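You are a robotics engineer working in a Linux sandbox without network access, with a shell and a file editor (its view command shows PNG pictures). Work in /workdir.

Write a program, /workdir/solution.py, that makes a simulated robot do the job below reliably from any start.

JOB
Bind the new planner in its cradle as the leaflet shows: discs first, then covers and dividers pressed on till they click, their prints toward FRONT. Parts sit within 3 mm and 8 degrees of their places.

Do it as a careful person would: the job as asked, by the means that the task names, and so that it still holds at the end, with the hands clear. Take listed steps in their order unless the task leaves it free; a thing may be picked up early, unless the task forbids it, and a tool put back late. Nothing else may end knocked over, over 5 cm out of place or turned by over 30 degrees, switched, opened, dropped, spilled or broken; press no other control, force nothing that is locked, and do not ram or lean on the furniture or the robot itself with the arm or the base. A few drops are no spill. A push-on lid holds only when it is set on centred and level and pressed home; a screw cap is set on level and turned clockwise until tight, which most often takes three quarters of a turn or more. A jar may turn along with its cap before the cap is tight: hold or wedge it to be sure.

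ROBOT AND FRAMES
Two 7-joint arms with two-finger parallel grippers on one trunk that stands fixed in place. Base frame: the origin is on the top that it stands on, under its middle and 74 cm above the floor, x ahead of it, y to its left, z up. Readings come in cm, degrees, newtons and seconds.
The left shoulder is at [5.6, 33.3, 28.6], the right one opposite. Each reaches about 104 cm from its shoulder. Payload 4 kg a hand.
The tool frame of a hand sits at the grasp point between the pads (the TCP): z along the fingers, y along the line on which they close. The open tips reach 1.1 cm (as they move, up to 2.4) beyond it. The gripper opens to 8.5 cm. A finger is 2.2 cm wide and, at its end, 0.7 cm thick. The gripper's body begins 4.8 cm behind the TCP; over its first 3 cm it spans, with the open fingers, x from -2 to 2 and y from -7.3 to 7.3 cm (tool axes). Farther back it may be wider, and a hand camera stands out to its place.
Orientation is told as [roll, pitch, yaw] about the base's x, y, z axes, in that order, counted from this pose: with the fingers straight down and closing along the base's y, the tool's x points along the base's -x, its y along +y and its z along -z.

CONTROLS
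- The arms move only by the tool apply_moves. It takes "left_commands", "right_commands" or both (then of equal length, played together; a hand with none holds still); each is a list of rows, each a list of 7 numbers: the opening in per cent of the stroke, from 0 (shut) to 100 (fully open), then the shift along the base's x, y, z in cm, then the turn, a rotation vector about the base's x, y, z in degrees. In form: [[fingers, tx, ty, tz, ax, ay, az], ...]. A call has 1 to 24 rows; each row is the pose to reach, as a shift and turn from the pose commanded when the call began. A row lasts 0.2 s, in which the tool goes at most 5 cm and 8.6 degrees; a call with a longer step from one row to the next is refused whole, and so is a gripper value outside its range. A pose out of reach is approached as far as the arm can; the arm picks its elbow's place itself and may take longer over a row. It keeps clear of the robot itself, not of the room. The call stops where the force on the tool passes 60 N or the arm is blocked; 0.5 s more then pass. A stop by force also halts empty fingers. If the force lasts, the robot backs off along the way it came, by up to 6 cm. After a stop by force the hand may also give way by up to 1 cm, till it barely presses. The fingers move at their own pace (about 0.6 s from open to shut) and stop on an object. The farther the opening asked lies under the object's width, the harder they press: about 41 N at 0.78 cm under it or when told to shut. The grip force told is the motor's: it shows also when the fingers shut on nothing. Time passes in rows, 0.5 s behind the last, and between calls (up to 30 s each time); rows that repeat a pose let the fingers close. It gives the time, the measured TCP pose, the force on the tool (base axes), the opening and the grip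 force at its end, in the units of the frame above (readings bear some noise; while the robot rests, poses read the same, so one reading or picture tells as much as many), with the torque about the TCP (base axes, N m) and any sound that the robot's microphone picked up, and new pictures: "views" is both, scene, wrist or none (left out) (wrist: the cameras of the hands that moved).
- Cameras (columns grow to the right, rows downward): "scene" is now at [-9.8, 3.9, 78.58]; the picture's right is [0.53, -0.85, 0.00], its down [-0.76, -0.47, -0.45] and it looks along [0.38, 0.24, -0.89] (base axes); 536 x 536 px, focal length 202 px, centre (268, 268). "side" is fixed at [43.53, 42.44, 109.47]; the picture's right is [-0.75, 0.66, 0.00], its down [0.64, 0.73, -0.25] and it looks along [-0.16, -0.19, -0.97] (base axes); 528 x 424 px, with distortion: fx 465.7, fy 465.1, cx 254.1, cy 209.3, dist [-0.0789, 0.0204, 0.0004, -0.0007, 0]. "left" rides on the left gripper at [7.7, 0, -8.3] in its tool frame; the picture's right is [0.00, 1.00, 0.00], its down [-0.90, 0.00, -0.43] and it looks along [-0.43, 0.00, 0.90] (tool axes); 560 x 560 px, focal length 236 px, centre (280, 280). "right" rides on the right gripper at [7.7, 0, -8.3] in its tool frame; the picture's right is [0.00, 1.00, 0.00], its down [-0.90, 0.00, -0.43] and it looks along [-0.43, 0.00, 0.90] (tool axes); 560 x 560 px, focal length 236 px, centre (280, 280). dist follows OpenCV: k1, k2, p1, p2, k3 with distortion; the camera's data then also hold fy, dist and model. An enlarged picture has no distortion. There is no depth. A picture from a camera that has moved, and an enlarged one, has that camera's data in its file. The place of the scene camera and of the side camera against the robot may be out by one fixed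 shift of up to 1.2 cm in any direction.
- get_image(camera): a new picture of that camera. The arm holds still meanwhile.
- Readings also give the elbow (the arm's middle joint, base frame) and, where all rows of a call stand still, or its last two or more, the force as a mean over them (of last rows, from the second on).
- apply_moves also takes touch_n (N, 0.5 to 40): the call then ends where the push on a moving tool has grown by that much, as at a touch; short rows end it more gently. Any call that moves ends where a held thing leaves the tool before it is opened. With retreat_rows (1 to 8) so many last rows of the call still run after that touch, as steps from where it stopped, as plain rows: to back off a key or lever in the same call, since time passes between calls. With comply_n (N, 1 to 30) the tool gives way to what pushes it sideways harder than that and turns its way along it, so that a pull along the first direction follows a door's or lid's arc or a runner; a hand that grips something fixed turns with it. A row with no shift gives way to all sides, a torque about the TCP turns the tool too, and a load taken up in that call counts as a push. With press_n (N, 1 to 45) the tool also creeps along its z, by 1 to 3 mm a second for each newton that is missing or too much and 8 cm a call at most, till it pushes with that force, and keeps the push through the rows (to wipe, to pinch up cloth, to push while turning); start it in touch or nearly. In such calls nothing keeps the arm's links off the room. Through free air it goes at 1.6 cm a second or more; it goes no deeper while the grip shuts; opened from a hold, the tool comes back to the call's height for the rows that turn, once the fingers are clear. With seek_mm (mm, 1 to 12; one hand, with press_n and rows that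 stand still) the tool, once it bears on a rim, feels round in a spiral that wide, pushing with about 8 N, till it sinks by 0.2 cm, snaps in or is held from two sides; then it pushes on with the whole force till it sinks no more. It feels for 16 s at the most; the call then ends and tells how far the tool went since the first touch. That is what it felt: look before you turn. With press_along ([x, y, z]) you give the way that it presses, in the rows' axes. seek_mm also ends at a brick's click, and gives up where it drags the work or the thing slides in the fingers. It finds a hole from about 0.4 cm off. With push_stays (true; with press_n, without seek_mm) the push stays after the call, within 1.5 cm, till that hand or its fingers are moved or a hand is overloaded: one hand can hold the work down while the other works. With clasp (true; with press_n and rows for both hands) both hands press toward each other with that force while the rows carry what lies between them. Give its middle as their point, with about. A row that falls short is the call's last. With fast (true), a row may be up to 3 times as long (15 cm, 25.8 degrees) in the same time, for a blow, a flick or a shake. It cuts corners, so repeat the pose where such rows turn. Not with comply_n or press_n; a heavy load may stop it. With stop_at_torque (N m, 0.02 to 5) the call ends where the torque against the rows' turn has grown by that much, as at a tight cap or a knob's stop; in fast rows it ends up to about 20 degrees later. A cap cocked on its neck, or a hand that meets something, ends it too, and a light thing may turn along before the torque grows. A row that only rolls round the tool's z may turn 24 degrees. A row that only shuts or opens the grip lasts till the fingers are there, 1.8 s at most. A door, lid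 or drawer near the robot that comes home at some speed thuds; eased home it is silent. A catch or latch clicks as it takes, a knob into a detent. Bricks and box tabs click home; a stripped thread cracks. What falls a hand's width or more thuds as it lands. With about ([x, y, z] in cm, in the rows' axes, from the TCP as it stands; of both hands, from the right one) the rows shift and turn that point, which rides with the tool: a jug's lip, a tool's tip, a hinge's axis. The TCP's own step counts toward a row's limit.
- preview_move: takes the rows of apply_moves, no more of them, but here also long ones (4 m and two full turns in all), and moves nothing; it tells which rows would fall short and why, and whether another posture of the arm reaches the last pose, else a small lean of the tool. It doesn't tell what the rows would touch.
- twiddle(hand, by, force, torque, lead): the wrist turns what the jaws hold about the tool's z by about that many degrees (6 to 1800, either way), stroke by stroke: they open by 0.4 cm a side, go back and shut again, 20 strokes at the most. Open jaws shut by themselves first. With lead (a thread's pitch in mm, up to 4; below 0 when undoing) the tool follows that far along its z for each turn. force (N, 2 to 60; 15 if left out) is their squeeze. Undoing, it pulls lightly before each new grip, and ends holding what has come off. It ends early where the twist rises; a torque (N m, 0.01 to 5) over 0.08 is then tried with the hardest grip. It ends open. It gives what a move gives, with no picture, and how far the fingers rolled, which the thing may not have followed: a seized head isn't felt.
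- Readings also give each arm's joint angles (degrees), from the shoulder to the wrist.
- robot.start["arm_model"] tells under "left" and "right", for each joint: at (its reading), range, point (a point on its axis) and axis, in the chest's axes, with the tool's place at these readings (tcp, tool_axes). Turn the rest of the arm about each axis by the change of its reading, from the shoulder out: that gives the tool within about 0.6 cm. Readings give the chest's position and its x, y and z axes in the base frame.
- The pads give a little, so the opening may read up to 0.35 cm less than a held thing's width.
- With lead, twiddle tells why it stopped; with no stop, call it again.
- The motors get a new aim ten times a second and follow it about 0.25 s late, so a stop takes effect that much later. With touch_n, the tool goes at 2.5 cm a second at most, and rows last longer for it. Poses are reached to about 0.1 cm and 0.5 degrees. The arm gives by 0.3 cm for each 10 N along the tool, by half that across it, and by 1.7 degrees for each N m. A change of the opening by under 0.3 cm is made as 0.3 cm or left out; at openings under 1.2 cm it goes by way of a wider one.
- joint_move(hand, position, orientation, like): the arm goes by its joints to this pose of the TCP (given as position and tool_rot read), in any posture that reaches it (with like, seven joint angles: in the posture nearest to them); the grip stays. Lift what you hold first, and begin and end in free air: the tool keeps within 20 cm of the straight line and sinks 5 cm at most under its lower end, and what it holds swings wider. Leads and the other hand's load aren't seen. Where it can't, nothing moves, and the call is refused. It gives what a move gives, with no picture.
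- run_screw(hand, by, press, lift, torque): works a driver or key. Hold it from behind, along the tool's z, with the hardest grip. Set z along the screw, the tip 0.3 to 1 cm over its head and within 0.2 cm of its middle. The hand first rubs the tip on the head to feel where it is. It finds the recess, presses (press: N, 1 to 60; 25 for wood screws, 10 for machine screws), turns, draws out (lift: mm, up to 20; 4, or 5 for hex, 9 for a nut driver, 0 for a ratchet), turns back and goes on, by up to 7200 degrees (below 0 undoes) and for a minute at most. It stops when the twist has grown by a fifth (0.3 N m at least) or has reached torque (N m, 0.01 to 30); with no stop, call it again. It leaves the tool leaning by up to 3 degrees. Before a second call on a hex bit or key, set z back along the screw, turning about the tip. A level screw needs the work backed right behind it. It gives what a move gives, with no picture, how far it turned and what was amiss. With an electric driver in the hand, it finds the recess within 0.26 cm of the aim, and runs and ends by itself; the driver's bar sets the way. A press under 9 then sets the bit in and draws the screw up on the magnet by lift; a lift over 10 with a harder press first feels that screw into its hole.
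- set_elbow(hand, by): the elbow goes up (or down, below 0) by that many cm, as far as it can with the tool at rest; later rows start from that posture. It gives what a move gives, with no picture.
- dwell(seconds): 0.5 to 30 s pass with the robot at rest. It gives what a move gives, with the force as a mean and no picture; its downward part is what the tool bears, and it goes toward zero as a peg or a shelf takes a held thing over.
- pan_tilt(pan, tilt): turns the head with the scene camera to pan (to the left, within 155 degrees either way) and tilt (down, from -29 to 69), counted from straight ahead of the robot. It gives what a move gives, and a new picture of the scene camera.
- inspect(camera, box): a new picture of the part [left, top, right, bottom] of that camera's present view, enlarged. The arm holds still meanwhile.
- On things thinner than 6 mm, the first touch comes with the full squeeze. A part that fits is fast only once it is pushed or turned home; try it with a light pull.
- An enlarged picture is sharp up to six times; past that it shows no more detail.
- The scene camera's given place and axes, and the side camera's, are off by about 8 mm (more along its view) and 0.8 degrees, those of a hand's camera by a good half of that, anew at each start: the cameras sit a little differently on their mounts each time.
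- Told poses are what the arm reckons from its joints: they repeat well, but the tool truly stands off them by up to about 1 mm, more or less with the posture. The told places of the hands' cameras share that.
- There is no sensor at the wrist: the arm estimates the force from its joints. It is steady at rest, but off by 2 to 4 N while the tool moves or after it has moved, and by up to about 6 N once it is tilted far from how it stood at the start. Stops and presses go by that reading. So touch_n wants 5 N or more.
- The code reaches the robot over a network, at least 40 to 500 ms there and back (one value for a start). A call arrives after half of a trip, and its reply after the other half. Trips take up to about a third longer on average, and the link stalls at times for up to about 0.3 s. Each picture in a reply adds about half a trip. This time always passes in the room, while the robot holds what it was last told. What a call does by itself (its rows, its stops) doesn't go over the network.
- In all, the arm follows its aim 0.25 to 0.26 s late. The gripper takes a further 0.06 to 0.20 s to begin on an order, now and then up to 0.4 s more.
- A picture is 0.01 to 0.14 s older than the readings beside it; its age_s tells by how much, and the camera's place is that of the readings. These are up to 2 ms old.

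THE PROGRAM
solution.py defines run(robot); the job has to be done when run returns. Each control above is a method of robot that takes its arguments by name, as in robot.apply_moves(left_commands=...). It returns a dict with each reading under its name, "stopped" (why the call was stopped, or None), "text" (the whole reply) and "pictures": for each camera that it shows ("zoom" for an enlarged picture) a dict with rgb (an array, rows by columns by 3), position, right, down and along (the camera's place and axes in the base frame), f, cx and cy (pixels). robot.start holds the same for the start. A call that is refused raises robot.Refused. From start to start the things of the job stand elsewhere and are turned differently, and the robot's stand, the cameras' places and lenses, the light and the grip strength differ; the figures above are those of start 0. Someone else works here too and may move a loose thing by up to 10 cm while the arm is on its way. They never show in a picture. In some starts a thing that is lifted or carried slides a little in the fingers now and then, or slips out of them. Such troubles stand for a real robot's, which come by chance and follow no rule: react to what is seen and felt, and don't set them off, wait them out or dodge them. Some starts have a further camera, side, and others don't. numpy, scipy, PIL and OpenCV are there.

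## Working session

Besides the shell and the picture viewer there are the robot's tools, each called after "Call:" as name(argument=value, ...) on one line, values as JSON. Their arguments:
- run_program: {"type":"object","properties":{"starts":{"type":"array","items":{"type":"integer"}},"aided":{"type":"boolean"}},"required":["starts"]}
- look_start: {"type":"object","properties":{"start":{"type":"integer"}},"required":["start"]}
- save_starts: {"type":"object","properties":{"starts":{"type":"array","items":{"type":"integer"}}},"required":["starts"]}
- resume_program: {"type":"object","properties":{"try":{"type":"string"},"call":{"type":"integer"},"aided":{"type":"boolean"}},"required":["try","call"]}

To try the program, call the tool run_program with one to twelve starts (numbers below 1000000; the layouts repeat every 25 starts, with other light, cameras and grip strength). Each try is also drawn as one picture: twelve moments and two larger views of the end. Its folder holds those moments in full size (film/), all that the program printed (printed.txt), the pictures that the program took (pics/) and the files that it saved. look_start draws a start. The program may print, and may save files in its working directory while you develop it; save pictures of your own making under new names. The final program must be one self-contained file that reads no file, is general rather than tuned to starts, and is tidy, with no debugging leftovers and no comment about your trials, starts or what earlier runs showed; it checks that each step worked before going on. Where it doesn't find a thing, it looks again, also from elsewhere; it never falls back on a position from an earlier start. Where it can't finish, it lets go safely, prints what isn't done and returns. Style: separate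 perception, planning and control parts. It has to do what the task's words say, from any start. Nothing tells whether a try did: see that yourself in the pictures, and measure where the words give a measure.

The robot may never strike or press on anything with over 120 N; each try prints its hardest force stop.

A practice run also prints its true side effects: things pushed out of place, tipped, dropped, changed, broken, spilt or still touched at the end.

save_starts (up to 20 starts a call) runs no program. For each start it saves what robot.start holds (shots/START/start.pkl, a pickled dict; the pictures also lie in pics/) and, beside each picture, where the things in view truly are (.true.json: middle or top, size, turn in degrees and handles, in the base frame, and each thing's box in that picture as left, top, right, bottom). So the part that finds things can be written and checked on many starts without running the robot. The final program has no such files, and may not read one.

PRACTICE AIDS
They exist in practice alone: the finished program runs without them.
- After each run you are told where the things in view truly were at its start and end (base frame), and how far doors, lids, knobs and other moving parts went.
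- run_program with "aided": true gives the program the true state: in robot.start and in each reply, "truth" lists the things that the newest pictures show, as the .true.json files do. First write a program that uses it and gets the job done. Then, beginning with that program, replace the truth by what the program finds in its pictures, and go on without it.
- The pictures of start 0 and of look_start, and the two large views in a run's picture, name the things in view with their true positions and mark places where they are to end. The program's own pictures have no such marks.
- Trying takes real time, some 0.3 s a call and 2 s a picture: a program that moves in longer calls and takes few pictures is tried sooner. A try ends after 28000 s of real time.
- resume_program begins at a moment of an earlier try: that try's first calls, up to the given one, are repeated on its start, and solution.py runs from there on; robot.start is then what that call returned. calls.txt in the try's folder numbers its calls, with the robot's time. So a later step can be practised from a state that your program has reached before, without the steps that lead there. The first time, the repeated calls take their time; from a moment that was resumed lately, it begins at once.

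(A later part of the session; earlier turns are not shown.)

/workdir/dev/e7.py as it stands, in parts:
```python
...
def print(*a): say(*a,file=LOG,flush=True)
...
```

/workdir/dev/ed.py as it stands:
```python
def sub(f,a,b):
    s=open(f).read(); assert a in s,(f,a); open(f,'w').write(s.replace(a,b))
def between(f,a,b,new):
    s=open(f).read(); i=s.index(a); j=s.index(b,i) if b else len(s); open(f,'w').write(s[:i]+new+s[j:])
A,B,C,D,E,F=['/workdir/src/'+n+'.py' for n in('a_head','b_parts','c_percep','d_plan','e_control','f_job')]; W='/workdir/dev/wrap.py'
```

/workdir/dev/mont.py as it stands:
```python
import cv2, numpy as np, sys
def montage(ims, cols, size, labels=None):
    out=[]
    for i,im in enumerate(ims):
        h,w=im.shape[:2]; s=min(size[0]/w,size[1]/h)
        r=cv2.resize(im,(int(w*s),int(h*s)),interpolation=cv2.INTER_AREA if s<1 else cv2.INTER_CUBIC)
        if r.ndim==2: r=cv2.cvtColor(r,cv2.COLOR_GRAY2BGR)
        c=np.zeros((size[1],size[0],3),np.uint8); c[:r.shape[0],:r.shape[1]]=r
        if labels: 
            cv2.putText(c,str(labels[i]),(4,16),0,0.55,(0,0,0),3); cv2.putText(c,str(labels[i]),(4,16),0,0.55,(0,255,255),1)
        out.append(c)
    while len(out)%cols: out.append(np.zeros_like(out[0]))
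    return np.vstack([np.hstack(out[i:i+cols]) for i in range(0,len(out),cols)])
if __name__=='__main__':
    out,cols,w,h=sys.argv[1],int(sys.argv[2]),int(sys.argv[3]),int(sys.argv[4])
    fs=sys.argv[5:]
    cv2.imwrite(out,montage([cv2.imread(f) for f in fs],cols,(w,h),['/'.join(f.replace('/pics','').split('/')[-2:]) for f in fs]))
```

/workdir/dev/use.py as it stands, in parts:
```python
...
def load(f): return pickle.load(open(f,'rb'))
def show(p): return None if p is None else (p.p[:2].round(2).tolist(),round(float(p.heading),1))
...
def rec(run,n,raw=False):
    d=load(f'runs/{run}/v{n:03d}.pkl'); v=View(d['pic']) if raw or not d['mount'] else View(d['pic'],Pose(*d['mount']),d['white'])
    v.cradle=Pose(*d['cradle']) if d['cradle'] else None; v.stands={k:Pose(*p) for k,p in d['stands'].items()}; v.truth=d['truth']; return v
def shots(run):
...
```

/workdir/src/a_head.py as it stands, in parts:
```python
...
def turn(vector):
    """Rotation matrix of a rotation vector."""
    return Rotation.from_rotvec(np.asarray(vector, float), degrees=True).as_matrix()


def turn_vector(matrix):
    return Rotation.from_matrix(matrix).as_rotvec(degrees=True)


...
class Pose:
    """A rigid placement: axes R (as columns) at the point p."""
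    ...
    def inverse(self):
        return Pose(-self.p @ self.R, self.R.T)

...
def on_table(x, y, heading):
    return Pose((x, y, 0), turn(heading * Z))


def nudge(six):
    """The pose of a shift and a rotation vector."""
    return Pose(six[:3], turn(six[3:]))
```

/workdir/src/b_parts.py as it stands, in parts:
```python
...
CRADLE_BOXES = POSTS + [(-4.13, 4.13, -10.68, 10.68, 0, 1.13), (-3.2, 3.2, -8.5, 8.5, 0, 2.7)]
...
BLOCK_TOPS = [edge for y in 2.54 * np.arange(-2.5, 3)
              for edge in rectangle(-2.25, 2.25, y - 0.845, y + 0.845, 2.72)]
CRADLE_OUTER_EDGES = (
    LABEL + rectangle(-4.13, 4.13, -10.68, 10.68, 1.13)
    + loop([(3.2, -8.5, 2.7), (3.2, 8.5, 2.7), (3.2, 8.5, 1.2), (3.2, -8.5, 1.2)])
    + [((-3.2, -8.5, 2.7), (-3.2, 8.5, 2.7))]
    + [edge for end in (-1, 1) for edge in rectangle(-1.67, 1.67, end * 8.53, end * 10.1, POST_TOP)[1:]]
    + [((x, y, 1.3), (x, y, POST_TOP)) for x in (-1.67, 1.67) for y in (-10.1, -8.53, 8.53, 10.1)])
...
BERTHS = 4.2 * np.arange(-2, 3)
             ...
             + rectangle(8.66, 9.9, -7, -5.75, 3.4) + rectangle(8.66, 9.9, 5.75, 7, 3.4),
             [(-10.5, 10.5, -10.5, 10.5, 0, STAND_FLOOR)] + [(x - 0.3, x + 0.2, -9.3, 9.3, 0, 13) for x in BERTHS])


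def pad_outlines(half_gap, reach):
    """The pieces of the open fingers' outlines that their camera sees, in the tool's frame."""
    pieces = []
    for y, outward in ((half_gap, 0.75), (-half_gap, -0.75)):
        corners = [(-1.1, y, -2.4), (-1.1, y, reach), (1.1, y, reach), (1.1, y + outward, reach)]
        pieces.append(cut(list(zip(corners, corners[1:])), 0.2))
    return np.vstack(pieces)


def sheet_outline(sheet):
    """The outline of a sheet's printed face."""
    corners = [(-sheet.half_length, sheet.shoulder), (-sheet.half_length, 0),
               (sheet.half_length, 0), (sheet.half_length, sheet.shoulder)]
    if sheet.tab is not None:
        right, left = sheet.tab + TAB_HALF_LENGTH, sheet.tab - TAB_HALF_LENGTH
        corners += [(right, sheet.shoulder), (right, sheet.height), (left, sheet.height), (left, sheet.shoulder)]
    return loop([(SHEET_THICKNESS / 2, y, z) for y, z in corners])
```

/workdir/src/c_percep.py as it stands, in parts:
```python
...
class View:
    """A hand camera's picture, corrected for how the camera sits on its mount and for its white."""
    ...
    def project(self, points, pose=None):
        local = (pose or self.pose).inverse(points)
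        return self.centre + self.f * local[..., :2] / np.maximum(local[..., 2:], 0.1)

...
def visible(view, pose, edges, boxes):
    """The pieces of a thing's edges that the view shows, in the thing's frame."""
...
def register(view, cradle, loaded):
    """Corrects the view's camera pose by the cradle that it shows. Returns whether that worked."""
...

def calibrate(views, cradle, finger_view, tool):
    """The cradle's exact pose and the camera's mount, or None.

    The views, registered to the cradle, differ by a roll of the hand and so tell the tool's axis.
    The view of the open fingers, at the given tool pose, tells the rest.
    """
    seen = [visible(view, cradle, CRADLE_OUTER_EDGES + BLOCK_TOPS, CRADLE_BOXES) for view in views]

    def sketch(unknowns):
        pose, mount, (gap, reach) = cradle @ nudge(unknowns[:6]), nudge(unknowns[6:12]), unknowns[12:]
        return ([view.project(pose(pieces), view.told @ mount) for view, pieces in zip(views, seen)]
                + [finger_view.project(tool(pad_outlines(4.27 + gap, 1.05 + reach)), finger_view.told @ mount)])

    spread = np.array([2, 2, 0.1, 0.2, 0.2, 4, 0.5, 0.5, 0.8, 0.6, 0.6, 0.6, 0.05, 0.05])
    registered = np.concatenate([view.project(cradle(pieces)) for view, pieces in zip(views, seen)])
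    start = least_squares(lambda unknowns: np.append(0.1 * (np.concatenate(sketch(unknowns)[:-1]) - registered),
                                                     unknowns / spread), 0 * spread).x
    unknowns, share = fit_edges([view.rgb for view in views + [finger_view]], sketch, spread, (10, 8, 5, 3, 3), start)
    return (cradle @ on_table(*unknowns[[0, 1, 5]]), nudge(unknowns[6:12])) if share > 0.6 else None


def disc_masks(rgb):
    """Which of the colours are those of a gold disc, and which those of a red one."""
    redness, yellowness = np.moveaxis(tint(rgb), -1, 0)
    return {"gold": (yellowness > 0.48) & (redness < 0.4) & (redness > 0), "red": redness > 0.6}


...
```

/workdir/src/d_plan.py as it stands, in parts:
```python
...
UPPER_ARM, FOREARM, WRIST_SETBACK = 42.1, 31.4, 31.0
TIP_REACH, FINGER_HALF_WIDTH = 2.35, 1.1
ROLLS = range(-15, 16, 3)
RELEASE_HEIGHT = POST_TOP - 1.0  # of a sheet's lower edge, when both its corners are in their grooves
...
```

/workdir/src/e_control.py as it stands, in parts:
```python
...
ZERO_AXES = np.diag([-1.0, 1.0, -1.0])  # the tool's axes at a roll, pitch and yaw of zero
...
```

View /workdir/pics/a.png

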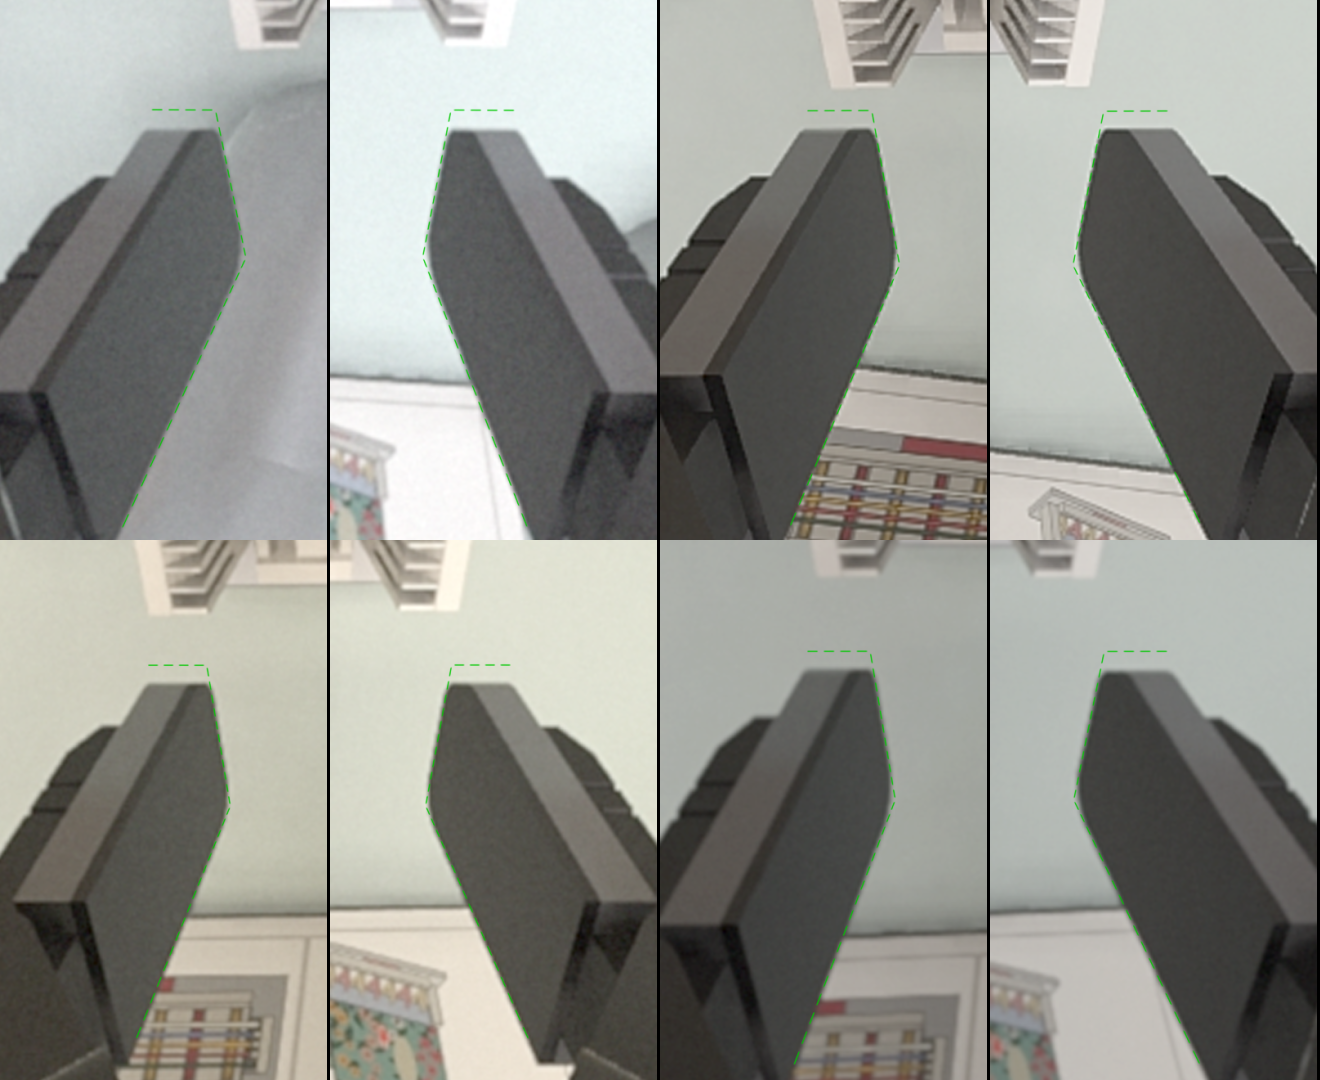

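```bash
cd /workdir; cat > /tmp/a.py <<'E'
exec(open('/workdir/dev/use.py').read())
np.set_printoptions(precision=3)
N=turn(-25.5*Y)@turn(90*Z)
for run in ('014_start6','013_start1'):
    S=[s for s in shots(run) if s[2]=='measure_cradle']
    for n,h,c,t in shots(run):
        if t and h==S[0][1] and (n<45 or n>100):
            c_=t.inverse@rec(run,n).told; print(run,n,c,c_.p,turn_vector(c_.R@N.T))
d=load('runs/013_start1/v013.pkl'); print({k:v for k,v in d['pic'].items() if k!='rgb'})
for s in (0,1,2,6,13):
    st=load(f'shots/{s}/start.pkl')
    for h in ('left','right'):
        t=Pose(st[h+'_position'],Rotation.from_euler('xyz',st[h+'_tool_rot'],degrees=True).as_matrix()@ZERO_AXES)
        c_=t.inverse@View(st['pictures'][h]).told; print(s,h,st[h+'_tool_rot'],c_.p,turn_vector(c_.R@N.T))
E
python3 /tmp/a.py
```

```text
014_start6 6 find_cradle [ 7.634  0.015 -8.197] [ 0.068 -0.099 -0.04 ]
014_start6 10 find_cradle [ 7.574  0.01  -8.197] [ 0.191 -0.094 -0.056]
014_start6 14 find_cradle [ 7.569 -0.008 -8.224] [-0.004 -0.138 -0.154]
014_start6 17 measure_cradle [ 7.66  -0.024 -8.23 ] [ 0.175  0.078 -0.058]
014_start6 19 measure_cradle [ 7.61   0.025 -8.23 ] [-0.105 -0.012 -0.099]
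014_start6 21 measure_cradle [ 7.616 -0.001 -8.213] [ 0.089 -0.109 -0.13 ]
014_start6 22 measure_cradle [ 7.626 -0.001 -8.213] [ 0.09  -0.109 -0.111]
013_start1 5 find_cradle [ 7.755  0.039 -8.336] [-0.036 -0.014 -0.183]
013_start1 8 measure_cradle [ 7.615  0.065 -8.337] [ 0.084  0.027 -0.088]
013_start1 10 measure_cradle [ 7.73  -0.072 -8.32 ] [-0.019 -0.004 -0.142]
013_start1 12 measure_cradle [ 7.766  0.072 -8.334] [-0.051 -0.002 -0.102]
013_start1 13 measure_cradle [ 7.766  0.082 -8.334] [-0.051  0.004 -0.077]
013_start1 15 find_stands [ 7.719  0.067 -8.313] [-0.001  0.016 -0.207]
013_start1 17 check_cradle [ 7.745  0.012 -8.359] [-0.048  0.005 -0.143]
013_start1 19 measure_stand [ 7.747  0.067 -8.342] [-0.005 -0.031 -0.106]
013_start1 21 check_stand [ 7.702  0.051 -8.346] [-0.114 -0.039 -0.161]
013_start1 29 check_cradle [ 7.745  0.104 -8.358] [ 0.01  -0.043 -0.131]
013_start1 31 measure_stand [ 7.708  0.096 -8.339] [ 0.011  0.006 -0.16 ]
013_start1 33 check_stand [ 7.736  0.091 -8.346] [-0.123 -0.023 -0.179]
013_start1 41 check_cradle [ 7.697  0.064 -8.345] [-0.041 -0.025 -0.099]
013_start1 43 measure_stand [ 7.703  0.044 -8.366] [-0.098 -0.009 -0.125]
013_start1 101 check_cradle [ 7.755  0.077 -8.356] [-0.045 -0.054 -0.117]
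013_start1 107 measure_stand [ 7.708  0.066 -8.309] [-0.021 -0.062 -0.158]
013_start1 109 check_stand [ 7.608  0.028 -8.341] [ 0.035 -0.004 -0.116]
013_start1 114 check_cradle [ 7.616  0.079 -8.339] [ 0.157 -0.004 -0.145]
{'position': array([30.64, 32.53, 29.29]), 'right': array([-0.   , -1.   , -0.001]), 'down': array([-0.902,  0.   ,  0.432]), 'along': array([-0.432,  0.001, -0.902]), 'f': 416.1, 'cx': 280.0, 'cy': 139.1, 'age_s': 0.046}
0 left [0.0, 0.0, 0.0] [ 7.61 -0.06 -8.32] [-0.068  0.06  -0.03 ]
0 right [0.0, 0.0, 0.0] [ 7.67  0.02 -8.35] [-0.053  0.096 -0.021]
1 left [0.1, -0.1, 0.0] [ 7.625 -0.035 -8.333] [ 0.036  0.109 -0.156]
1 right [0.1, 0.0, 0.2] [ 7.61   0.011 -8.32 ] [ 0.029  0.078 -0.127]
2 left [0.0, 0.0, 0.0] [ 7.59  0.04 -8.28] [ 0.045 -0.02   0.017]
2 right [0.0, 0.0, 0.0] [ 7.71  0.1  -8.32] [ 0.085 -0.025  0.007]
6 left [0.0, 0.1, 0.0] [ 7.725  0.02  -8.317] [-0.004  0.124 -0.146]
6 right [0.0, 0.0, 0.0] [ 7.69 -0.01 -8.2 ] [-0.063  0.16  -0.132]
13 left [0.0, 0.0, 0.0] [ 7.64 -0.01 -8.32] [-0.139  0.006 -0.023]
13 right [0.0, 0.0, 0.0] [ 7.65  0.04 -8.3 ] [-0.134  0.019 -0.046]
```

```bash
cd /workdir
cat > /tmp/e.py <<'E'
exec(open('/workdir/dev/ed.py').read())
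between(B,'def pad_outlines','def sheet_outline','''def pad_outlines(half_gap, reach, rounding):
    """The pieces of the open fingers' outlines that their camera sees, in the tool's frame."""
    tip = np.array([FINGER_HALF_WIDTH - rounding, half_gap, reach - rounding])
    edges = [((-FINGER_HALF_WIDTH, half_gap, -2.2), (-FINGER_HALF_WIDTH, half_gap, 0.4)),
             ((-0.6, half_gap, reach), (0.6, half_gap, reach)), (tip + 0.1 * Y, tip + 0.62 * Y)]
    points = np.stack([np.linspace(a, b, 11) for a, b in edges])
    pieces = np.stack([points[:, :-1], points[:, 1:]], 2).reshape(-1, 2, 3)
    return np.vstack([pieces, pieces * (1, -1, 1)])


''')
sub(B,'''def pad_outlines''','''# The hand, in the tool's frame.
CAMERA = Pose((7.68, 0, -8.32), turn(-25.5 * Y) @ turn(90 * Z))
TIP_REACH, FINGER_HALF_WIDTH = 2.35, 1.1


def pad_outlines''')
sub(B,'''for x in BERTHS])


# The hand''','''for x in BERTHS])

# The hand''')
sub(D,'TIP_REACH, FINGER_HALF_WIDTH = 2.35, 1.1\n','')
between(C,'def calibrate','def disc_masks','''def calibrate(views, cradle, finger_view):
    """The cradle's exact pose and the camera's mount, or None.

    The views, registered to the cradle, differ by a roll of the hand and so tell the tool's axis.
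    The view of the open fingers tells the rest.
    """
    seen = [visible(view, cradle, CRADLE_OUTER_EDGES + BLOCK_TOPS, CRADLE_BOXES) for view in views]

    def sketch(unknowns):
        pose, mount = cradle @ nudge(unknowns[:6]), nudge(unknowns[6:12])
        return ([view.project(pose(pieces), view.told @ mount) for view, pieces in zip(views, seen)]
                + [finger_view.project(pad_outlines(*unknowns[12:] + (4.27, 1.05, 0.15)), CAMERA @ mount)])

    spread = np.array([2, 2, 0.1, 0.2, 0.2, 4, 0.5, 0.5, 0.8, 0.6, 0.6, 0.6, 0.05, 0.05, 0.05])
    registered = np.concatenate([view.project(cradle(pieces)) for view, pieces in zip(views, seen)])
    start = least_squares(lambda unknowns: np.append(0.1 * (np.concatenate(sketch(unknowns)[:-1]) - registered),
                                                     unknowns / spread), 0 * spread).x
    unknowns, share = fit_edges([view.rgb for view in views + [finger_view]], sketch, spread, (10, 8, 5, 3, 3), start)
    return (cradle @ on_table(*unknowns[[0, 1, 5]]), nudge(unknowns[6:12])) if share > 0.6 else None


''')
E
python3 /tmp/e.py; cat > /tmp/a.py <<'E'
exec(open('/workdir/dev/use.py').read())
np.set_printoptions(precision=3)
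cs=[]
for f in glob.glob('shots/*/start.pkl'):
    st=load(f)
    for h in ('left','right'):
        t=Pose(st[h+'_position'],Rotation.from_euler('xyz',st[h+'_tool_rot'],degrees=True).as_matrix()@ZERO_AXES)
        c_=t.inverse@View(st['pictures'][h]).told@CAMERA.inverse; cs.append([*c_.p,*turn_vector(c_.R),st['pictures'][h]['f'],*st['pictures'][h]['rgb'].shape[:2]])
print(len(cs),np.mean(cs,0),np.std(cs,0),sep='\n')
_f=fit_edges
def fit_edges(*a,**k):
    global U; r=_f(*a,**k); U=r; return r
for run in ('014_start0','014_start1','014_start6','014_start13','013_start1'):
    S=[s for s in shots(run) if s[2]=='measure_cradle']
    V=[rec(run,s[0],True) for s in S]; C=V[0].cradle
    [register(v,C,False) for v in V[:3]]
    C2,m=calibrate(V[:3],C,V[3]); print(show(C2),round(C2.heading,2),U[0][2:5],U[0][6:],U[1].round(2))
E
python3 /tmp/a.py
```

```text
50
[  0.014   0.009   0.008  -0.007   0.019  -0.019 236.3   560.    560.   ]
[0.052 0.049 0.03  0.057 0.063 0.062 0.    0.    0.   ]
([18.03, 23.01], 0.0) 0.03 [-0.038  0.073 -0.015] [ 0.3   -0.214 -0.134 -0.501  0.184 -0.333 -0.018 -0.009  0.011] 0.92
([18.11, 32.89], 0.1) 0.11 [-0.008 -0.011 -0.062] [-0.226  0.408 -0.048  0.149 -0.009  0.314 -0.021 -0.     0.004] 0.96
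([17.86, -31.99], 0.2) 0.15 [-0.046 -0.032  0.03 ] [-0.222  0.132 -1.165  0.298  0.058 -0.058  0.004 -0.008 -0.002] 0.92
([18.01, -31.89], 0.1) 0.07 [-0.016  0.034 -0.045] [-0.538 -0.083 -0.313  0.384  0.436 -0.066 -0.02  -0.004  0.005] 0.91
([18.12, 32.89], 0.1) 0.14 [-0.008 -0.011 -0.047] [-0.233  0.408 -0.063  0.176  0.018  0.309 -0.017  0.     0.002] 0.95
```

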